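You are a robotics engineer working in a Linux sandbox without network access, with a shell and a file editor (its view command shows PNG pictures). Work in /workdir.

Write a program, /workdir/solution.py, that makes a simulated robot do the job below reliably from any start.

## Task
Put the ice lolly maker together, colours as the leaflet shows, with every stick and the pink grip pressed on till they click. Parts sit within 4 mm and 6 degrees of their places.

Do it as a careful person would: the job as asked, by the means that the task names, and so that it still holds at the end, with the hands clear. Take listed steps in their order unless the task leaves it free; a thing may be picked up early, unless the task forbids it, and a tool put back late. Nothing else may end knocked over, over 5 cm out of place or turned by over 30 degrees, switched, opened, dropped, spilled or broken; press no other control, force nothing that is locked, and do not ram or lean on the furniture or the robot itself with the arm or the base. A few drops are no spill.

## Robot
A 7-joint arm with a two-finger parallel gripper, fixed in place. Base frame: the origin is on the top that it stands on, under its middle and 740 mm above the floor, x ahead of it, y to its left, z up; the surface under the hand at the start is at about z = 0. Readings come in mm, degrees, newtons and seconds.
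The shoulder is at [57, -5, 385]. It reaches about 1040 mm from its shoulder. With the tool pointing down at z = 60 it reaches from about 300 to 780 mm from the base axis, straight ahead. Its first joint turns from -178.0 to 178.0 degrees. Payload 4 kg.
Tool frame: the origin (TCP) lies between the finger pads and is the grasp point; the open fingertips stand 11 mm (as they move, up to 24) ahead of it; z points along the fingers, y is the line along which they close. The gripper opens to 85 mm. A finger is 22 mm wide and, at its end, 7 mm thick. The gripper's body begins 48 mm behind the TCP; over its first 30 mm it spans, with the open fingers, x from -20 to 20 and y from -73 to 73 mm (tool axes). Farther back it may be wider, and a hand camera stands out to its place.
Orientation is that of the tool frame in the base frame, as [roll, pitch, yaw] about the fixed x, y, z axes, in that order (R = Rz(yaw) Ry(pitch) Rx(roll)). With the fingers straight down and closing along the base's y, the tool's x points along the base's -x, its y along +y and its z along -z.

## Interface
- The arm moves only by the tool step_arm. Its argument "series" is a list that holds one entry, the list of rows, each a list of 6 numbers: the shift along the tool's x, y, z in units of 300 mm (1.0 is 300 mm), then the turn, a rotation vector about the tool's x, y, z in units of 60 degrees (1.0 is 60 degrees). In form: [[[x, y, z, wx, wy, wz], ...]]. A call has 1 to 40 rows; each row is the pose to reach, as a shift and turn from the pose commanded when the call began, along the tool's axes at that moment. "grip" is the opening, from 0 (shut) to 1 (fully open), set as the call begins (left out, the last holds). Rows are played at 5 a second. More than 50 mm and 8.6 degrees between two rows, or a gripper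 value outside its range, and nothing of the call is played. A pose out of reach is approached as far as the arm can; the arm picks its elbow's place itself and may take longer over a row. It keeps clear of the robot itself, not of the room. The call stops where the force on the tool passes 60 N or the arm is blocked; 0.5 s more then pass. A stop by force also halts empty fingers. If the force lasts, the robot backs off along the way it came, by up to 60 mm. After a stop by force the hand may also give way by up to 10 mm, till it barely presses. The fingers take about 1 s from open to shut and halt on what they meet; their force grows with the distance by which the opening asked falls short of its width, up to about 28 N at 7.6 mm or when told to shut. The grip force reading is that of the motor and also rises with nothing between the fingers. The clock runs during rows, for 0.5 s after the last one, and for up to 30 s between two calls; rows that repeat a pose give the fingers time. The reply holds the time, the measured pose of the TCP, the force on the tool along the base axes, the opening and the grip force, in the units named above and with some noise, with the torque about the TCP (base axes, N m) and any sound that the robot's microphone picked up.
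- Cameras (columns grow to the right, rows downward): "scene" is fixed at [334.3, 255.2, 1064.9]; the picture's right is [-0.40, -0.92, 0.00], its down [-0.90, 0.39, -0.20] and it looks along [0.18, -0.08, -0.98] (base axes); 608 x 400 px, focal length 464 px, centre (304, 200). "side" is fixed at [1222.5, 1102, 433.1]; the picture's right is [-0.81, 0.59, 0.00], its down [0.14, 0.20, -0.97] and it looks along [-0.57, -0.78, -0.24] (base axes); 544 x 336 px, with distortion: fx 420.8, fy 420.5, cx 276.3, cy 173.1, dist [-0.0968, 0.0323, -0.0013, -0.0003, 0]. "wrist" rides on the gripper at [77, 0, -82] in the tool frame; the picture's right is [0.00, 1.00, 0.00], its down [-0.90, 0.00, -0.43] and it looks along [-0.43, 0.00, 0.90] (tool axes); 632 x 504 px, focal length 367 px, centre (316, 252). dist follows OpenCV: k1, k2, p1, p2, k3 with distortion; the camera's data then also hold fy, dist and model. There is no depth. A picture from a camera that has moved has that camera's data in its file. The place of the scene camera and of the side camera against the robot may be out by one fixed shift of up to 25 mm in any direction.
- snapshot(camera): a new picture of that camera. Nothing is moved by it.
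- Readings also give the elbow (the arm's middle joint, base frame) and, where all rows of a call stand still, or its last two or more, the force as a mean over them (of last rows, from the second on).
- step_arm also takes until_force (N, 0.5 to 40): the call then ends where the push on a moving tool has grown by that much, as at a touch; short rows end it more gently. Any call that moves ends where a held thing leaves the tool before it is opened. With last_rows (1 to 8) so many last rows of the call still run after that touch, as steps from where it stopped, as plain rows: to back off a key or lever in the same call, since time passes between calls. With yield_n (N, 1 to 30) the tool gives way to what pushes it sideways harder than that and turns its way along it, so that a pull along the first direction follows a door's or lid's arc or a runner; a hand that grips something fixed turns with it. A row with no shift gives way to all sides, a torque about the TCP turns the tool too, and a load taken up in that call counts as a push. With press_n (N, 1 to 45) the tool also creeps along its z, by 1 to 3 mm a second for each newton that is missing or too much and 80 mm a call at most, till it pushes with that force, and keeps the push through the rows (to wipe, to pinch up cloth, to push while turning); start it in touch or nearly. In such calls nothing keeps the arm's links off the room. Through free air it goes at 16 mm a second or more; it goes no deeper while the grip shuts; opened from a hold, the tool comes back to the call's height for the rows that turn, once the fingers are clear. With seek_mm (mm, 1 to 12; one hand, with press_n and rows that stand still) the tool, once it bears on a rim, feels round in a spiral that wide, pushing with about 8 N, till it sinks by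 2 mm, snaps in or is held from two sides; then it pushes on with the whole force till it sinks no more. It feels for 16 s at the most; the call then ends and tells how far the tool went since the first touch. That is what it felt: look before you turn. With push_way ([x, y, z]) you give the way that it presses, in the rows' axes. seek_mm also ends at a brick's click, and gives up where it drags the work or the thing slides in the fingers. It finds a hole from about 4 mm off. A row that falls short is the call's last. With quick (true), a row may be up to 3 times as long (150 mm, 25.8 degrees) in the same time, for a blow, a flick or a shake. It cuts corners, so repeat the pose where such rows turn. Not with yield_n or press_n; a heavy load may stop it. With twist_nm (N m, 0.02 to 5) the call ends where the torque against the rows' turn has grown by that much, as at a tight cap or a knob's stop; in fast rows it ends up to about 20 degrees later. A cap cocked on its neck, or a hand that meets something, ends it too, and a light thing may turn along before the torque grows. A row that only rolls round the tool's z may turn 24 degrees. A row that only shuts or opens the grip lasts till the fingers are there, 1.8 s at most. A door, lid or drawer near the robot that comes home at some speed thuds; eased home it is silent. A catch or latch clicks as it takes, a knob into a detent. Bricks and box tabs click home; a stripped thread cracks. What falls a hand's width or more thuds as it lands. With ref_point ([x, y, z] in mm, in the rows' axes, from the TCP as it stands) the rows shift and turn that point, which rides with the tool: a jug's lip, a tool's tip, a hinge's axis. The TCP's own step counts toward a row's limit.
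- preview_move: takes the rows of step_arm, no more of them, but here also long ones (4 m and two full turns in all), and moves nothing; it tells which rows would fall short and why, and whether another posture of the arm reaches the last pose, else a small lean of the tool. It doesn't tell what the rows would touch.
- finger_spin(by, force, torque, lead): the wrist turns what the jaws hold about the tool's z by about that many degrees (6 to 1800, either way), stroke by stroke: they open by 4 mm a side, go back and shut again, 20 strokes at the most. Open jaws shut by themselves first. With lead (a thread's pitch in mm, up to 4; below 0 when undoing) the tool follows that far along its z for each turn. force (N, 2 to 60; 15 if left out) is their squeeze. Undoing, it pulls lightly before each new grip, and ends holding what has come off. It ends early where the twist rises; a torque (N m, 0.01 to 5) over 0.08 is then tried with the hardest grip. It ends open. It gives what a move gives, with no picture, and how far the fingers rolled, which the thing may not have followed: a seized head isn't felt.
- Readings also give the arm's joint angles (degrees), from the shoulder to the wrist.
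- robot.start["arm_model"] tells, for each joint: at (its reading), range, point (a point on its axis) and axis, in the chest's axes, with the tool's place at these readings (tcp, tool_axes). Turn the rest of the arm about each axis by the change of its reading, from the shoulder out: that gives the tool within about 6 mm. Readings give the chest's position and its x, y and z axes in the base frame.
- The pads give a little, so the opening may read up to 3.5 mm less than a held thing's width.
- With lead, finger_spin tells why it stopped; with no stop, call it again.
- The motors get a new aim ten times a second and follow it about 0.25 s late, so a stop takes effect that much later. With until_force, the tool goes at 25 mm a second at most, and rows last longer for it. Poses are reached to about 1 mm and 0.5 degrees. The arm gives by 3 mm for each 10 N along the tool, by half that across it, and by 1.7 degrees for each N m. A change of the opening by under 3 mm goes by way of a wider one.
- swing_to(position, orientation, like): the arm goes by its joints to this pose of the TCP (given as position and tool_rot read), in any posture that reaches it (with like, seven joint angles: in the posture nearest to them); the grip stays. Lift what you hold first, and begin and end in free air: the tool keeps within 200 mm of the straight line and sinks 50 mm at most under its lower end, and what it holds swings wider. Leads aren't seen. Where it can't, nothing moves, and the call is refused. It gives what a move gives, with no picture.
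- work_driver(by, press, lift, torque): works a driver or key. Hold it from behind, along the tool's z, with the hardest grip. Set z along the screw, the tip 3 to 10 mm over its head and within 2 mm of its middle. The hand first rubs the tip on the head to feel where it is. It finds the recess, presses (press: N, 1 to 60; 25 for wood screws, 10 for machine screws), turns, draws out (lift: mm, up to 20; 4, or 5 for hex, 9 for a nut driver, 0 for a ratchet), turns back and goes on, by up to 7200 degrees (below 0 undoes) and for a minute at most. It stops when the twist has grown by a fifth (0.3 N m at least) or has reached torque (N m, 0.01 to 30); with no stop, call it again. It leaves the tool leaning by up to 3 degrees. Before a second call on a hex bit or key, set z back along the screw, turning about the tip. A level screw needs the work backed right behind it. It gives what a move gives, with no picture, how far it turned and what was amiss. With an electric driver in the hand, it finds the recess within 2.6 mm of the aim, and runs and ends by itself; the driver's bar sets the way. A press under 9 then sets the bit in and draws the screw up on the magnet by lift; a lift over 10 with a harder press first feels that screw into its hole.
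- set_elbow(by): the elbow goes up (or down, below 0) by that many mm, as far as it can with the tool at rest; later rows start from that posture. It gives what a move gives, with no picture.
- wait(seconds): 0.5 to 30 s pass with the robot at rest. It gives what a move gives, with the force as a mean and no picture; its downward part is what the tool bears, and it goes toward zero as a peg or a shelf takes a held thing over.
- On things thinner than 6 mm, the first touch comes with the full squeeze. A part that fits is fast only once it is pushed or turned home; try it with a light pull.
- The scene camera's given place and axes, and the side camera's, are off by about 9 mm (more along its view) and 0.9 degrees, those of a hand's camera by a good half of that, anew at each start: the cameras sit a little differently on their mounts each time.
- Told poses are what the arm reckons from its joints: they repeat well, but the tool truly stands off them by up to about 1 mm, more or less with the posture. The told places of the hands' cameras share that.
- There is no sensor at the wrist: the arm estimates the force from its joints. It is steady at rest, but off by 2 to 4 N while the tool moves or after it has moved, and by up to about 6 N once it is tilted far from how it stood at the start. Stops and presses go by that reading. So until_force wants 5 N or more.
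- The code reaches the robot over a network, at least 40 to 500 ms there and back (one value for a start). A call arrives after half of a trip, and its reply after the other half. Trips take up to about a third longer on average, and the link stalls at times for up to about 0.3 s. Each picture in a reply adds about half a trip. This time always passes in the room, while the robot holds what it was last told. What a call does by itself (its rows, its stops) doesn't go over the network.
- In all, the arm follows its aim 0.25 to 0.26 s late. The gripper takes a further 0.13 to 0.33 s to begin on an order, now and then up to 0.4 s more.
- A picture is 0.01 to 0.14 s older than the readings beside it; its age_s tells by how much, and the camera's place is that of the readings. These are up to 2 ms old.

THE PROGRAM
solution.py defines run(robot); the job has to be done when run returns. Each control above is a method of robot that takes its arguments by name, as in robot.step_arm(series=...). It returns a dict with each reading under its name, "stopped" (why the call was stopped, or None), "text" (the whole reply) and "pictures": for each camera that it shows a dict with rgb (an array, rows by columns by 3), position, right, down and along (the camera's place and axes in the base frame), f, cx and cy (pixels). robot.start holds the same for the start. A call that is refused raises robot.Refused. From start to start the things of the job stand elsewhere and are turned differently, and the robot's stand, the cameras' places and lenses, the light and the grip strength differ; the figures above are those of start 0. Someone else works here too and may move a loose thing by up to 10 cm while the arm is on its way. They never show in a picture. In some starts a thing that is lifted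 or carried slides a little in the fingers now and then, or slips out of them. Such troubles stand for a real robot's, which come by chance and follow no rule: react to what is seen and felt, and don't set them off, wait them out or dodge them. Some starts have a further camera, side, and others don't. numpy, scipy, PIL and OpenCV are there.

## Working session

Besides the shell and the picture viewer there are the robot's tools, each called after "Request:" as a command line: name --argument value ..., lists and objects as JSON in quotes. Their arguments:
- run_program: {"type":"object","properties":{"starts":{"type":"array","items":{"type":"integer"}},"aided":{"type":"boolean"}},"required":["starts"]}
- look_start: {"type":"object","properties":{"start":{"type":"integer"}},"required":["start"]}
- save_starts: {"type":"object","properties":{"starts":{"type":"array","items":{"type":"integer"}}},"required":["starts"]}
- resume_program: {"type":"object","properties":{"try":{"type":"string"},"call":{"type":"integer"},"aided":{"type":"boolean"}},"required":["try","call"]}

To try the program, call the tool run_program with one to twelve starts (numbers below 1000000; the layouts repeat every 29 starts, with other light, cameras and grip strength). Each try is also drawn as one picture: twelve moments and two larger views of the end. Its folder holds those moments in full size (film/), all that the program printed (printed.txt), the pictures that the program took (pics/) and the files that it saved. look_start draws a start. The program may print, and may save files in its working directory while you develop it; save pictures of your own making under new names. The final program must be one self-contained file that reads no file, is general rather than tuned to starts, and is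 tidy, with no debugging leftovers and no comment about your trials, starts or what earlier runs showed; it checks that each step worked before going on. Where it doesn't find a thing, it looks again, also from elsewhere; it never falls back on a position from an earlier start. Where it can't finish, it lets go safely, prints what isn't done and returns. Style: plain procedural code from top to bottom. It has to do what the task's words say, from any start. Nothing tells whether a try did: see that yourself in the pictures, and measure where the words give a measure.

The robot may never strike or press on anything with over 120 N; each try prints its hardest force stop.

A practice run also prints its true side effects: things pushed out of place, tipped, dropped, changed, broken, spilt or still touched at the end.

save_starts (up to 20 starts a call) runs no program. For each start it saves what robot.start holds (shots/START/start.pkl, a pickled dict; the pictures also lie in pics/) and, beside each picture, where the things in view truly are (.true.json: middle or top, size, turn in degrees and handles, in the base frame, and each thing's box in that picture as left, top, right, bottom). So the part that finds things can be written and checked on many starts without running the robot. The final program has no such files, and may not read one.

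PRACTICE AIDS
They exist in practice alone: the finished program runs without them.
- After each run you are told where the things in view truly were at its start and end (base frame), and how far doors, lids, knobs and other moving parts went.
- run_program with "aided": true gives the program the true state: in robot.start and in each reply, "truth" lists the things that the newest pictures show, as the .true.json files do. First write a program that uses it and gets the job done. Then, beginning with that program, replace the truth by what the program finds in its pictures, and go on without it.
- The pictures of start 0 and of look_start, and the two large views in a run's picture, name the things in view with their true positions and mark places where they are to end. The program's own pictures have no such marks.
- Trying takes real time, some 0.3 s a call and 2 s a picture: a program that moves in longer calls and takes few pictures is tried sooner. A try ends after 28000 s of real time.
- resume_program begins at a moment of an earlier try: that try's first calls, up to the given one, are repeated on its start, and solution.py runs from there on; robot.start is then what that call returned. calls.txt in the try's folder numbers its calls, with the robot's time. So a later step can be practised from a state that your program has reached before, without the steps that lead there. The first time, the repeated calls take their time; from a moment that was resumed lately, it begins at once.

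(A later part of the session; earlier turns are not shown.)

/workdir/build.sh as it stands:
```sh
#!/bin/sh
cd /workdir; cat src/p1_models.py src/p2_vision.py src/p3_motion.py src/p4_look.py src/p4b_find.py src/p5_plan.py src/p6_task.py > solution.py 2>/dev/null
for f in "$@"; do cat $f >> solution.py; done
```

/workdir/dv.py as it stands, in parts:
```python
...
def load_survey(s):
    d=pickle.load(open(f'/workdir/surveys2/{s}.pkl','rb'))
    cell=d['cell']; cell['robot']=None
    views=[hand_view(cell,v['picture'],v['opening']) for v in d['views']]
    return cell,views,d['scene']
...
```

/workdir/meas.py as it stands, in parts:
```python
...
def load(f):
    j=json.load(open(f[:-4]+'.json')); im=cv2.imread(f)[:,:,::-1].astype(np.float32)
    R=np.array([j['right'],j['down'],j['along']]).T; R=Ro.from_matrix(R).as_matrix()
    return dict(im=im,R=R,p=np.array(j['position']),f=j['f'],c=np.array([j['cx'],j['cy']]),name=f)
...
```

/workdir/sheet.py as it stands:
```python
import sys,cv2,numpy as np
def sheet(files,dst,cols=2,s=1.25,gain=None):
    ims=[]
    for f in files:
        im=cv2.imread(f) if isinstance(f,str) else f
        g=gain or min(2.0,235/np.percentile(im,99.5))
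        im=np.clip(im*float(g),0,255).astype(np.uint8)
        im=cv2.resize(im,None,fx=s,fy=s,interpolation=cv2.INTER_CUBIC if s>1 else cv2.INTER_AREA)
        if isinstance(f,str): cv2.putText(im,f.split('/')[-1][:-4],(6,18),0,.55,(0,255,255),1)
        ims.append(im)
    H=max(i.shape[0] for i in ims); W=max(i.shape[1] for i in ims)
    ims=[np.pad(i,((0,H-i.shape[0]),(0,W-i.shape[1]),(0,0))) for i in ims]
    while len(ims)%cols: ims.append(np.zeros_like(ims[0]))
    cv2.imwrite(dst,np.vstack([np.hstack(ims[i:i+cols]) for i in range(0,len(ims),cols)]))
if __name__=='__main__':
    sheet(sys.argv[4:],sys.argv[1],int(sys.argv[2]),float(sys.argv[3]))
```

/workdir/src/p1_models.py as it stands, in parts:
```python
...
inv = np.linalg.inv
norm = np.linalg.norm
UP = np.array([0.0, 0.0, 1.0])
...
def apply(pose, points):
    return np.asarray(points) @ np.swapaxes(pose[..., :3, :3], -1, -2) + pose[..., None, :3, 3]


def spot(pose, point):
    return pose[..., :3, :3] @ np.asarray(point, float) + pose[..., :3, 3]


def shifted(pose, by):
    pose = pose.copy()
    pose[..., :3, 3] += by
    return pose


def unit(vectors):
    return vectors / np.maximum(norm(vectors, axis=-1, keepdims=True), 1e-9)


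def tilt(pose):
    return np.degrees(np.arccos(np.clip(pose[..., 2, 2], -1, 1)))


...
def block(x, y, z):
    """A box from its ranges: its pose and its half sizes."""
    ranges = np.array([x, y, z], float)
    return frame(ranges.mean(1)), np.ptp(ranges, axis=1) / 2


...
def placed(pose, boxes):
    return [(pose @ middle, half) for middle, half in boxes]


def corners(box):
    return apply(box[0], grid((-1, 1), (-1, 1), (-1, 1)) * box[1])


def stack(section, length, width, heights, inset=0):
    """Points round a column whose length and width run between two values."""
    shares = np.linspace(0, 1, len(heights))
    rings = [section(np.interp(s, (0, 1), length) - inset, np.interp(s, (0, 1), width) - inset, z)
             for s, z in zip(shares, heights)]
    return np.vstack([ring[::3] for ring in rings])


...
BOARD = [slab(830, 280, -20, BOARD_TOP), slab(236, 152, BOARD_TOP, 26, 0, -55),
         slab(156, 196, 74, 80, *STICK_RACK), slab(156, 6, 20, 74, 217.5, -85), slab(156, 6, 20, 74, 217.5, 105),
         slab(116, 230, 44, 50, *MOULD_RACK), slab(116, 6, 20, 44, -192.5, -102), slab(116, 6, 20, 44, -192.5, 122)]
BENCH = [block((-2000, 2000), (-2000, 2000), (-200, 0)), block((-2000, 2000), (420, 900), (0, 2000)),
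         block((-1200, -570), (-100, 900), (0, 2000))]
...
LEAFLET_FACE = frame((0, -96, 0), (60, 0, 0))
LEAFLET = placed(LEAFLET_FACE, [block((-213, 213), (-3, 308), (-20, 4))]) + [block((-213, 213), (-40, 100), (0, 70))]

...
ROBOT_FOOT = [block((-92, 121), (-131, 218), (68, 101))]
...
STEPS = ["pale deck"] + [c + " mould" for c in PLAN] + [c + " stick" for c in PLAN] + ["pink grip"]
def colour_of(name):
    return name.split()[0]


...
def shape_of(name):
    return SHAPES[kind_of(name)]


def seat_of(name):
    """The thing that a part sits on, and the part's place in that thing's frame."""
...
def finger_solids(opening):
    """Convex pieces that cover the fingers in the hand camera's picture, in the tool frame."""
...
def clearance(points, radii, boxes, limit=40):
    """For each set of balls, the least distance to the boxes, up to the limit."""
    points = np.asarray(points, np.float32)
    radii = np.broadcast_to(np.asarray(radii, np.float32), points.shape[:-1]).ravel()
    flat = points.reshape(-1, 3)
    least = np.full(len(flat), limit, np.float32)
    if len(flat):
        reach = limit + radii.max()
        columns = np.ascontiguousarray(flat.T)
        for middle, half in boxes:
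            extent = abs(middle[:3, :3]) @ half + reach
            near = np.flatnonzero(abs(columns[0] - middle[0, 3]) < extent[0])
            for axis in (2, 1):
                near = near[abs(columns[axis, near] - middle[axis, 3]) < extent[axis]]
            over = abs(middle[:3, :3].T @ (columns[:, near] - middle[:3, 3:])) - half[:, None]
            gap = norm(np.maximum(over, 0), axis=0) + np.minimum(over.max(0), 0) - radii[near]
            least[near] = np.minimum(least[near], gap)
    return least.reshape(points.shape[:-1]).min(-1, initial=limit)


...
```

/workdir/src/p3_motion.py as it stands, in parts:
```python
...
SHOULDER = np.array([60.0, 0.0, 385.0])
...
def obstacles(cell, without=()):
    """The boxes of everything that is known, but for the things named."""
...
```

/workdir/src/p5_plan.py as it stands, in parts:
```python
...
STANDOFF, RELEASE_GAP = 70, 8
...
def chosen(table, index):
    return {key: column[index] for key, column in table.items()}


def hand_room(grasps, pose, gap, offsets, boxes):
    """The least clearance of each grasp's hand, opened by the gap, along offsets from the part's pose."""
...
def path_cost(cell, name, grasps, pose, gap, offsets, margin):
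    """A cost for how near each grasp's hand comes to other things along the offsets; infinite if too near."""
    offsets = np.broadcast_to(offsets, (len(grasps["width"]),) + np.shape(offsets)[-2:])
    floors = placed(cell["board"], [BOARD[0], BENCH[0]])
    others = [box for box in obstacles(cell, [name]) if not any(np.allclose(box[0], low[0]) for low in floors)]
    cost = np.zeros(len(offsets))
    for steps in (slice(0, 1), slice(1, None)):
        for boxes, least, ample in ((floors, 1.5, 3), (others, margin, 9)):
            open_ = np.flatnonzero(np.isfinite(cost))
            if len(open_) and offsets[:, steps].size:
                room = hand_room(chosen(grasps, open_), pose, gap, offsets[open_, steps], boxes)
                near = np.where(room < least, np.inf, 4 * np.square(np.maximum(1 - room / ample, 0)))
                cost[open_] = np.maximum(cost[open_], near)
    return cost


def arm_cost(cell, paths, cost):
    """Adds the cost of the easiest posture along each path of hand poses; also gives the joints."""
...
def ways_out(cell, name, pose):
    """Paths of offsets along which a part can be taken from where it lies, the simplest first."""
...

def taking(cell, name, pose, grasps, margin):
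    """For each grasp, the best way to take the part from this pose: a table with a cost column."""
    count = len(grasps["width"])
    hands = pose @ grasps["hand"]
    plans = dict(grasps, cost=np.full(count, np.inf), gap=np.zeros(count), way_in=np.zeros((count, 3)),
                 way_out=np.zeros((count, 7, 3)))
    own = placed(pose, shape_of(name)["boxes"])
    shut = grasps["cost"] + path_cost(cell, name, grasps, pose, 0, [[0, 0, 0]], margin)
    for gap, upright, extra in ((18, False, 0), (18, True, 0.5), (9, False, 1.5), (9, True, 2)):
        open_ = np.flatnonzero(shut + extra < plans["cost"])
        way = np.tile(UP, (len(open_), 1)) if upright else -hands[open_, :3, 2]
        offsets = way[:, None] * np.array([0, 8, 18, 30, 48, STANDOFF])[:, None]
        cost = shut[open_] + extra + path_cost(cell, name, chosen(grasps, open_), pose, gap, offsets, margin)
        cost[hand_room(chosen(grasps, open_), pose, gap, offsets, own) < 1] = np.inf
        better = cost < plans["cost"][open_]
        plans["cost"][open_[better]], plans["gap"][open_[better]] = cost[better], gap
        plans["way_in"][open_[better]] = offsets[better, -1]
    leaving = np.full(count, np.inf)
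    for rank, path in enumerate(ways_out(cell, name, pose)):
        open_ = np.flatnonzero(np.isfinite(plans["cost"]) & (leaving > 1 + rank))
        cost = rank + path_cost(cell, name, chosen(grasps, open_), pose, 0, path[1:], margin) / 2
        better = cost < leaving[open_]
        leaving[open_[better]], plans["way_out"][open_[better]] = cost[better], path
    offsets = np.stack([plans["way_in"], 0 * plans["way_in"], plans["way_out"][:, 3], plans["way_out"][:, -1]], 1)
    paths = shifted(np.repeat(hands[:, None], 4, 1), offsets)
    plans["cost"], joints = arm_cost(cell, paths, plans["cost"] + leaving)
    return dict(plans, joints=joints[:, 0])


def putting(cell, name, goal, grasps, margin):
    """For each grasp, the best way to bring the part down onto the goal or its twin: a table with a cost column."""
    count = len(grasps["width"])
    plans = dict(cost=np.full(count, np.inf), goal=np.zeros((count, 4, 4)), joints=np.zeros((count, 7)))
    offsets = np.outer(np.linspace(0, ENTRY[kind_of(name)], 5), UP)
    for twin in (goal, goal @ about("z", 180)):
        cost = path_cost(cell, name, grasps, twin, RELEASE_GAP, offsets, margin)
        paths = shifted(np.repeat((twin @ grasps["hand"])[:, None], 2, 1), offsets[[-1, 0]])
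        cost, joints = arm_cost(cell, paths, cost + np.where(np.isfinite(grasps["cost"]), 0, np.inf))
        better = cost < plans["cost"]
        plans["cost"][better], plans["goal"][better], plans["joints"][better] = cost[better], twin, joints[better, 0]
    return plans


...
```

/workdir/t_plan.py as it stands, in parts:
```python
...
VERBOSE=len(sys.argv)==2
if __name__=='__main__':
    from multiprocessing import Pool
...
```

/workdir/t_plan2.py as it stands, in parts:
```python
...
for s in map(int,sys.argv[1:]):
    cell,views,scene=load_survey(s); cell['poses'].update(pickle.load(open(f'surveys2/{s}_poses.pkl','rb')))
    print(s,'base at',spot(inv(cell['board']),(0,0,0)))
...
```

```bash
cd /workdir && python - <<'EOF'
import re
s=open('src/p5_plan.py').read()
a=s.index('def taking('); b=s.index('def putting(')
new='''def taking(cell, name, pose, grasps, margin):
    """The ways to take a part from this pose, coming in along the fingers or from above: a table with costs."""
    shut = grasps["cost"] + path_cost(cell, name, grasps, pose, 0, [[0, 0, 0]], margin)
    grasps = chosen(dict(grasps, cost=shut), np.repeat(np.flatnonzero(np.isfinite(shut)), 2))
    hands, count = pose @ grasps["hand"], len(grasps["cost"])
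    way_in = -STANDOFF * hands[:, :3, 2]
    way_in[1::2] = STANDOFF * UP
    offsets = way_in[:, None] * np.array([0, 0.11, 0.26, 0.43, 0.7, 1])[:, None]
    entering, gaps, own = np.full(count, np.inf), np.zeros(count), placed(pose, shape_of(name)["boxes"])
    for gap, extra in ((18, 0), (9, 1.5)):
        open_ = np.flatnonzero(entering > extra)
        open_ = open_[hand_room(chosen(grasps, open_), pose, gap, offsets[open_], own) > 1]
        cost = extra + path_cost(cell, name, chosen(grasps, open_), pose, gap, offsets[open_], margin)
        better = cost < entering[open_]
        entering[open_[better]], gaps[open_[better]] = cost[better], gap
    leaving, way_out = np.full(count, np.inf), np.zeros((count, 7, 3))
    for rank, path in enumerate(ways_out(cell, name, pose)):
        open_ = np.flatnonzero(np.isfinite(entering) & (leaving > 1 + rank))
        cost = rank + path_cost(cell, name, chosen(grasps, open_), pose, 0, path[1:], margin) / 2
        better = cost < leaving[open_]
        leaving[open_[better]], way_out[open_[better]] = cost[better], path
    paths = shifted(np.repeat(hands[:, None], 4, 1), np.stack([way_in, 0 * way_in, way_out[:, 3], way_out[:, 6]], 1))
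    sight = unit(spot(inv(paths[:, 0] @ cell["mount"]), spot(pose, shape_of(name)["core"])))
    unseen = np.where(sight[:, 2] < 0.87, 2.5, 0)
    cost, joints = arm_cost(cell, paths, grasps["cost"] + entering + leaving + unseen + 0.5 * (np.arange(count) % 2))
    return chosen(dict(grasps, cost=cost, gap=gaps, way_in=way_in, way_out=way_out, joints=joints[:, 0]),
                  np.isfinite(cost))


'''
s=s[:a]+new+s[b:]
open('src/p5_plan.py','w').write(s)
s=open('src/p1_models.py').read()
old=s[s.index('    if len(flat):\n'):s.index('    return least.reshape')]
new='''    if len(flat) and boxes:
        reach = limit + radii.max()
        columns = np.ascontiguousarray(flat.T)
        middles, halves = np.array([box[0] for box in boxes]), np.array([box[1] for box in boxes])
        extents = (abs(middles[:, :3, :3]) @ halves[..., None])[..., 0] + reach
        within = (middles[:, :3, 3] + extents > columns.min(1)) & (middles[:, :3, 3] - extents < columns.max(1))
        for middle, half, extent in zip(*(column[within.all(1)] for column in (middles, halves, extents))):
            near = np.flatnonzero(abs(columns[0] - middle[0, 3]) < extent[0])
            for axis in (2, 1):
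                near = near[abs(columns[axis, near] - middle[axis, 3]) < extent[axis]]
            over = abs(middle[:3, :3].T @ (columns[:, near] - middle[:3, 3:])) - half[:, None]
            gap = norm(np.maximum(over, 0), axis=0) + np.minimum(over.max(0), 0) - radii[near]
            least[near] = np.minimum(least[near], gap)
'''
s=s.replace(old,new)
s=s.replace('[block((-213, 213), (-3, 308), (-20, 4))]) + [block((-213, 213), (-40, 100), (0, 70))]','[block((-220, 220), (-8, 312), (-24, 9))]) + [block((-220, 220), (-40, 105), (0, 70))]')
open('src/p1_models.py','w').write(s)
s=open('src/p5_plan.py').read()
s=s.replace('''    others = [box for box in obstacles(cell, [name]) if not any(np.allclose(box[0], low[0]) for low in floors)]
''','''    others = [box for box in obstacles(cell, [name]) if box[1] is not BOARD[0][1] and box[1] is not BENCH[0][1]]
''')
open('src/p5_plan.py','w').write(s)
EOF
./build.sh; export OMP_NUM_THREADS=1 OPENBLAS_NUM_THREADS=1; time python t_plan.py
```

```text
deck 164
mould 792
stick 2062
grip 1442
 0 green stick   tilt 101 seat 1040 max  96 | NO DIRECT; any: w12 lean -112 world  11 gap 18 cost 12.9 slide 12 J [-33, 43, 0, 103, -3, 45, -8]
0 13.9s
 1 orange stick  tilt 103 seat  920 max  80 | NO DIRECT; any: w24 lean  -80 world  23 gap 18 cost 2.1 slide 0 J [-85, 69, 0, 46, 16, 82, -135]
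 1 yellow stick  tilt 103 seat 1028 max  80 | NO DIRECT; any: w12 lean  -88 world  15 gap 18 cost 16.0 slide 0 J [-54, 48, 59, 136, 93, -52, -35]
 1 green stick   tilt 103 seat 1052 max  96 | NO DIRECT; any: w24 lean -120 world  17 gap 18 cost 5.0 slide 0 J [-119, 38, 0, 129, 6, 31, 6]
 1 purple stick  tilt  89 seat 1068 max  96 | NO DIRECT; any: w24 lean -104 world  15 gap 9 cost 6.9 slide 0 J [-102, 53, 0, 81, -12, 58, -41]
1 10.3s
 2 green stick   tilt 103 seat 1040 max  96 | NO DIRECT; any: w12 lean  -72 world  31 gap 18 cost 9.9 slide 12 J [-4, 43, 0, 122, -142, -41, 18]
 2 purple stick  tilt 101 seat  966 max  96 | NO DIRECT; any: w12 lean  104 world  18 gap 18 cost 11.9 slide 0 J [-27, 40, 32, 137, -93, 36, -122]
2 10.8s
 3 red stick     tilt 103 seat  918 max  80 | NO DIRECT; any: w12 lean  -72 world  31 gap 18 cost 10.3 slide 0 J [17, 47, 28, 130, 147, -45, 20]
 3 orange stick  tilt 133 seat  960 max  80 | NO DIRECT; any: w24 lean  -72 world  61 gap 18 cost 1.7 slide 0 J [-93, 71, 0, 105, 138, -64, -3]
 3 yellow stick  tilt 103 seat  858 max  80 | NO DIRECT; any: w24 lean -120 world  17 gap 18 cost 5.1 slide 0 J [13, 59, 0, 69, 0, 70, -7]
 3 green stick   tilt 102 seat 1052 max  96 | NO DIRECT; any: w12 lean   88 world  14 gap 9 cost 16.0 slide 0 J [34, 34, 0, 127, 10, 32, 3]
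 3 blue stick    tilt 102 seat  968 max  96 | NO DIRECT; any: w12 lean   80 world  22 gap 18 cost 10.0 slide 12 J [1, 38, 0, 126, 12, 37, 13]
3 10.6s
 4 red stick     tilt 102 seat  906 max  80 | NO DIRECT; any: w12 lean  -56 world  46 gap 18 cost 13.5 slide 0 J [-76, 52, 0, 143, 129, -35, 16]
 4 orange stick  tilt 102 seat  956 max  80 | NO DIRECT; any: w24 lean   80 world  22 gap 18 cost 2.1 slide 12 J [5, 61, 0, 65, 9, 75, 18]
 4 yellow stick  tilt 133 seat  918 max  80 | NO DIRECT; any: w24 lean  104 world  29 gap 18 cost 3.5 slide 0 J [-41, 62, 0, 72, -3, 75, -5]
 4 purple stick  tilt 103 seat  966 max  96 | NO DIRECT; any: w24 lean -104 world   2 gap 18 cost 3.3 slide 0 J [9, 50, 0, 85, -2, 43, -77]
4 9.3s
 5 red stick     tilt 102 seat  906 max  80 | NO DIRECT; any: w12 lean  -64 world  38 gap 18 cost 9.5 slide 0 J [-19, 47, 0, 134, -104, -38, 0]
 5 green stick   tilt 103 seat 1036 max  96 | NO DIRECT; any: NONE
5 12.1s
 6 red stick     tilt 103 seat  910 max  80 | NO DIRECT; any: w24 lean -120 world  17 gap 9 cost 8.0 slide 0 J [-33, 38, 0, 128, 5, 31, 6]
 6 orange stick  tilt 103 seat  954 max  80 | NO DIRECT; any: w12 lean -112 world   9 gap 18 cost 17.7 slide 0 J [19, 30, 0, 135, 11, 23, 8]
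6 10.9s
 7 orange stick  tilt 103 seat  888 max  80 | NO DIRECT; any: w12 lean -112 world  10 gap 18 cost 12.3 slide 0 J [-39, 41, 0, 106, -1, 42, 11]
 7 green stick   tilt 103 seat  972 max  96 | NO DIRECT; any: w12 lean -120 world  17 gap 9 cost 21.5 slide 0 J [-36, 34, 0, 134, 2, 29, 0]
7 12.3s
 8 orange stick  tilt 103 seat  920 max  64 | w24 lean  -56 world  47 gap 9 cost 13.5 slide 0 J [-11, 73, 0, 50, 157, -98, -25]
 8 yellow stick  tilt 103 seat  882 max  80 | NO DIRECT; any: w24 lean   96 world   7 gap 18 cost 2.9 slide 0 J [-33, 75, 0, 26, -6, 82, -65]
 8 green stick   tilt  89 seat 1052 max  96 | NO DIRECT; any: NONE
 8 blue stick    tilt 111 seat 1130 max  96 | NO DIRECT; any: NONE
8 11.1s
 9 red stick     tilt 103 seat  906 max  80 | NO DIRECT; any: NONE
 9 orange stick  tilt 103 seat  952 max  80 | NO DIRECT; any: w12 lean -128 world  26 gap 18 cost 13.9 slide 0 J [16, 71, 0, 42, 9, 91, 10]
 9 yellow stick  tilt 102 seat  882 max  80 | NO DIRECT; any: w24 lean  -96 world   7 gap 18 cost 2.9 slide 0 J [16, 54, 0, 76, 9, 49, -103]
 9 green stick   tilt 103 seat 1046 max  96 | NO DIRECT; any: w12 lean   80 world  23 gap 18 cost 10.0 slide 28 J [-51, 40, 0, 121, -31, 37, -25]
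9 11.1s
10 green stick   tilt 102 seat 1052 max  96 | NO DIRECT; any: NONE
10 purple stick  tilt 102 seat  992 max  96 | NO DIRECT; any: w12 lean  -96 world   7 gap 18 cost 14.4 slide 0 J [16, 60, 0, 58, 4, 56, -12]
10 9.7s
11 yellow stick  tilt 106 seat  890 max  80 | NO DIRECT; any: w24 lean  -80 world  26 gap 18 cost 2.5 slide 0 J [-1, 73, 21, 41, 154, -94, -9]
11 green stick   tilt 102 seat 1040 max  96 | NO DIRECT; any: NONE
11 15.3s
12 red stick     tilt 133 seat  910 max  80 | NO DIRECT; any: NONE
12 orange stick  tilt 102 seat  980 max  80 | NO DIRECT; any: w24 lean -104 world   9 gap 18 cost 4.2 slide 0 J [1, 45, 0, 101, -16, 34, -13]
12 yellow stick  tilt 103 seat  890 max  80 | NO DIRECT; any: w24 lean   88 world  15 gap 18 cost 2.9 slide 0 J [13, 50, 0, 91, 19, 48, 40]
12 blue stick    tilt 110 seat 1020 max  96 | NO DIRECT; any: w12 lean  -64 world  46 gap 18 cost 1.2 slide 0 J [-1, 59, 0, 117, 139, -49, -4]
12 11.3s
13 red stick     tilt 102 seat  986 max  96 | NO DIRECT; any: w12 lean  -56 world  46 gap 18 cost 14.2 slide 0 J [-31, 83, 0, 27, -48, 51, 77]
13 orange stick  tilt 103 seat  896 max  64 | NO DIRECT; any: w24 lean  104 world   3 gap 18 cost 3.8 slide 0 J [-13, 54, 0, 76, -3, 49, 20]
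13 blue stick    tilt  88 seat 1024 max  96 | NO DIRECT; any: w12 lean   80 world   8 gap 18 cost 10.3 slide 0 J [-30, 52, 0, 83, 11, 42, 112]
13 12.7s
14 orange stick  tilt 103 seat  956 max  80 | NO DIRECT; any: w12 lean  -72 world  31 gap 18 cost 9.9 slide 0 J [75, 61, 0, 70, 39, 54, -119]
14 blue stick    tilt 102 seat  980 max  96 | NO DIRECT; any: w12 lean  -88 world  15 gap 18 cost 10.9 slide 0 J [63, 50, 0, 86, 17, 51, -129]
14 purple stick  tilt 133 seat  966 max  96 | NO DIRECT; any: w24 lean  104 world  29 gap 18 cost 5.7 slide 0 J [3, 58, 0, 80, -13, 69, -16]
14 8.1s
15 red stick     tilt 103 seat  906 max  80 | NO DIRECT; any: w24 lean  -88 world  15 gap 18 cost 2.5 slide 0 J [-34, 43, 0, 107, 13, 43, -141]
15 orange stick  tilt 102 seat  880 max  80 | NO DIRECT; any: w24 lean  -88 world  14 gap 18 cost 2.9 slide 12 J [6, 48, 0, 95, 14, 48, -146]
15 yellow stick  tilt 103 seat  858 max  80 | NO DIRECT; any: w24 lean -112 world  10 gap 18 cost 4.7 slide 0 J [2, 49, 0, 89, -8, 49, -50]
15 blue stick    tilt 103 seat 1076 max  96 | NO DIRECT; any: NONE
15 10.4s
16 red stick     tilt 103 seat  906 max  80 | NO DIRECT; any: w24 lean  -96 world   7 gap 18 cost 2.9 slide 0 J [6, 41, 0, 111, 9, 22, -61]
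16 orange stick  tilt 103 seat  956 max  80 | NO DIRECT; any: w12 lean  104 world   2 gap 18 cost 13.7 slide 12 J [8, 47, 60, 136, -70, 44, -126]
16 blue stick    tilt 110 seat 1024 max  96 | NO DIRECT; any: w12 lean  -64 world  46 gap 18 cost 2.9 slide 0 J [85, 57, 0, 140, -114, -37, -21]
16 purple stick  tilt  89 seat  966 max  96 | NO DIRECT; any: NONE
16 8.5s
17 blue mould    tilt   0 seat   12 max  24 | NO DIRECT; any: w28 lean  -48 world  48 gap 18 cost 1.0 slide 0 J [74, 48, 0, 126, 17, 54, 3]
17 red stick     tilt 103 seat  986 max  96 | NO DIRECT; any: w52 lean -112 world  10 gap 18 cost 9.8 slide 0 J [-40, 41, 0, 110, -5, 38, 3]
17 yellow stick  tilt 103 seat  972 max  80 | NO DIRECT; any: w24 lean   96 world   8 gap 18 cost 2.9 slide 0 J [-63, 59, 0, 66, -9, 57, -97]
17 purple stick  tilt 102 seat 1180 max  96 | NO DIRECT; any: w52 lean  104 world   4 gap 18 cost 8.6 slide 28 J [-75, 44, 0, 100, -6, 34, 136]
17 8.6s
18 red stick     tilt 103 seat  918 max  80 | NO DIRECT; any: w24 lean  -96 world   7 gap 18 cost 2.9 slide 0 J [-28, 38, 0, 117, -5, 17, 32]
18 orange stick  tilt 133 seat  820 max  56 | NO DIRECT; any: w24 lean  104 world  29 gap 18 cost 3.5 slide 0 J [-66, 53, 0, 99, -12, 56, -11]
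18 yellow stick  tilt 102 seat  802 max  80 | NO DIRECT; any: w12 lean -104 world   4 gap 18 cost 13.5 slide 0 J [9, 34, 0, 125, 8, 24, -16]
18 7.4s
19 red stick     tilt 102 seat 1092 max  88 | NO DIRECT; any: w12 lean -120 world  18 gap 18 cost 12.2 slide 0 J [6, 77, 0, 24, -18, 74, -104]
19 yellow stick  tilt 103 seat  820 max  80 | NO DIRECT; any: w12 lean  104 world   5 gap 18 cost 11.7 slide 0 J [13, 54, 0, 72, -6, 52, 1]
19 green stick   tilt 133 seat 1052 max  96 | NO DIRECT; any: NONE
19 10.0s
20 yellow stick  tilt 133 seat  914 max  80 | NO DIRECT; any: w24 lean -120 world  13 gap 18 cost 5.1 slide 0 J [-10, 58, 0, 72, -9, 60, 151]
20 green stick   tilt 103 seat 1040 max  96 | NO DIRECT; any: w12 lean -104 world   1 gap 18 cost 11.5 slide 0 J [-35, 35, 0, 119, -1, 27, -20]
20 blue stick    tilt 110 seat 1024 max  96 | NO DIRECT; any: w12 lean  112 world   2 gap 18 cost 10.3 slide 0 J [-30, 29, 0, 141, -7, 8, 18]
20 purple stick  tilt 103 seat  966 max  96 | NO DIRECT; any: w12 lean   88 world  15 gap 18 cost 10.6 slide 0 J [17, 54, 0, 76, 15, 58, 45]
20 8.1s
21 red stick     tilt 103 seat  906 max  80 | NO DIRECT; any: w12 lean   72 world  31 gap 18 cost 9.9 slide 12 J [-38, 43, 0, 123, -19, 44, -10]
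21 11.1s
22 blue stick    tilt 103 seat  980 max  96 | NO DIRECT; any: w12 lean   80 world  24 gap 18 cost 10.3 slide 28 J [52, 39, 0, 128, 26, 36, -2]
22 9.0s
23 13.9s
24 red stick     tilt 102 seat  906 max  80 | NO DIRECT; any: NONE
24 green stick   tilt 103 seat 1040 max  96 | NO DIRECT; any: w24 lean -120 world  17 gap 9 cost 9.2 slide 0 J [-21, 38, 0, 127, 11, 32, 11]
24 blue stick    tilt 103 seat 1020 max  96 | NO DIRECT; any: w12 lean -112 world   9 gap 18 cost 21.3 slide 0 J [-23, 29, 0, 140, -2, 20, -7]
24 10.5s
25 red stick     tilt 103 seat  906 max  80 | NO DIRECT; any: w12 lean  -72 world  31 gap 9 cost 12.7 slide 12 J [-23, 45, -29, 134, -116, -50, -11]
25 blue stick    tilt 103 seat 1076 max  96 | NO DIRECT; any: NONE
25 purple stick  tilt 103 seat  966 max  96 | NO DIRECT; any: w12 lean   72 world  31 gap 18 cost 10.0 slide 0 J [-32, 50, 0, 99, 11, 61, 11]
25 11.4s
26 red stick     tilt 102 seat  906 max  80 | NO DIRECT; any: w52 lean -120 world  18 gap 18 cost 9.8 slide 0 J [-33, 48, 0, 97, -7, 52, -14]
26 10.8s
27 red stick     tilt 102 seat  906 max  80 | NO DIRECT; any: w24 lean -120 world  18 gap 18 cost 5.0 slide 0 J [-80, 37, 0, 133, 6, 28, 3]
27 orange stick  tilt 102 seat  956 max  80 | NO DIRECT; any: w24 lean -104 world   3 gap 18 cost 3.5 slide 0 J [-41, 50, 0, 87, -4, 44, -27]
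27 yellow stick  tilt 103 seat 1028 max  80 | NO DIRECT; any: w12 lean  -88 world  15 gap 18 cost 15.0 slide 0 J [-74, 48, -59, 136, 61, 54, 146]
27 purple stick  tilt 103 seat  966 max  96 | NO DIRECT; any: w24 lean -112 world   9 gap 18 cost 4.1 slide 0 J [-52, 47, 0, 95, -11, 44, -48]
27 8.2s
28 yellow stick  tilt 102 seat  902 max  80 | NO DIRECT; any: w12 lean -104 world   2 gap 18 cost 12.3 slide 0 J [53, 41, 0, 105, 4, 35, 109]
28 green stick   tilt 133 seat 1040 max  96 | NO DIRECT; any: w24 lean  104 world  29 gap 18 cost 3.3 slide 0 J [7, 60, 0, 76, -4, 73, -5]
28 blue stick    tilt 103 seat  980 max  96 | NO DIRECT; any: w52 lean  -80 world  23 gap 18 cost 7.4 slide 0 J [64, 66, 0, 55, 15, 77, -146]
28 purple stick  tilt 102 seat  966 max  96 | NO DIRECT; any: w24 lean -104 world   2 gap 18 cost 3.9 slide 0 J [60, 55, 0, 73, -2, 51, -100]
28 9.1s
real	2m36.974s
user	4m58.710s
sys	0m8.367s
```

```bash
cd /workdir && cat > topview.py <<'EOF'
from dv import *
COL=dict(red=(0,0,255),orange=(0,140,255),yellow=(0,220,220),green=(0,180,0),blue=(255,60,0),purple=(200,0,140),pink=(200,130,255),pale=(255,220,120),white=(230,230,230))
def top(cell,centre,half=130,s=1.5,hand=None,opening=40,text=''):
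    B=inv(cell['board']); c=spot(B,centre); n=int(2*half*s); im=np.full((n,n,3),(90,150,170),np.uint8)
    def px(P): 
        P=apply(B,P); return np.c_[(P[:,0]-c[0]+half)*s,(c[1]+half-P[:,1])*s].round().astype(np.int32)
    def fill(P,col,edge=True):
        h=cv2.convexHull(px(P)); cv2.fillConvexPoly(im,h,col)
        if edge: cv2.polylines(im,[h],True,(0,0,0),1)
    for i,b in enumerate(placed(cell['board'],BOARD)): fill(corners(b),(30,60,100) if i==0 else (140,140,140))
    for b in placed(cell['leaflet'],LEAFLET)[:1]: fill(corners(b),(250,250,250))
    for b in ROBOT_FOOT: fill(corners(b),(60,60,60))
    for nme,P in cell['poses'].items():
        for b in placed(P,shape_of(nme)['boxes']): fill(corners(b),COL[colour_of(nme)])
    if hand is not None:
        for sol in finger_solids(opening): cv2.polylines(im,[cv2.convexHull(px(apply(hand,sol)))],True,(255,255,255),1)
    d=unit((spot(B,SHOULDER)-c)[:2])*[1,-1]; cv2.arrowedLine(im,(30,n-30),(int(30+25*d[0]),int(n-30+25*d[1])),(255,255,255),2)
    cv2.putText(im,text+f' r{norm((centre-SHOULDER)[:2]):.0f}',(3,14),0,0.5,(255,255,255),1)
    return im
def tile(ims,cols,f='v/a.png'):
    while len(ims)%cols: ims.append(0*ims[0])
    cv2.imwrite(f,np.vstack([np.hstack([np.pad(i,((0,3),(0,3),(0,0))) for i in ims[k:k+cols]]) for k in range(0,len(ims),cols)]))
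def planned(s,name):
    cell,views,scene=load_survey(s); cell['poses'].update(pickle.load(open(f'surveys2/{s}_poses.pkl','rb')))
    for n in STEPS[:STEPS.index(name)]:
        base,seat=seat_of(n); cell['poses'][n]=cell['poses'][base]@seat
    return cell,views
if __name__=='__main__':
    ims=[]
    for a in sys.argv[1:]:
        s,c=a.split(':'); name=c+' stick' if ' ' not in c else c
        cell,_=planned(int(s),name); P=cell['poses'][name]
        ims.append(top(cell,P[:3,3],110,1.3,text=f'{s} {name} {tilt(P):.0f}'))
    tile(ims,4)
EOF
python topview.py 5:green 8:green 8:blue 9:red 10:green 11:green 12:red 15:blue 16:purple 19:green 24:red 25:blue 0:green 1:yellow 7:green 24:blue
```

```text
(no output)
```

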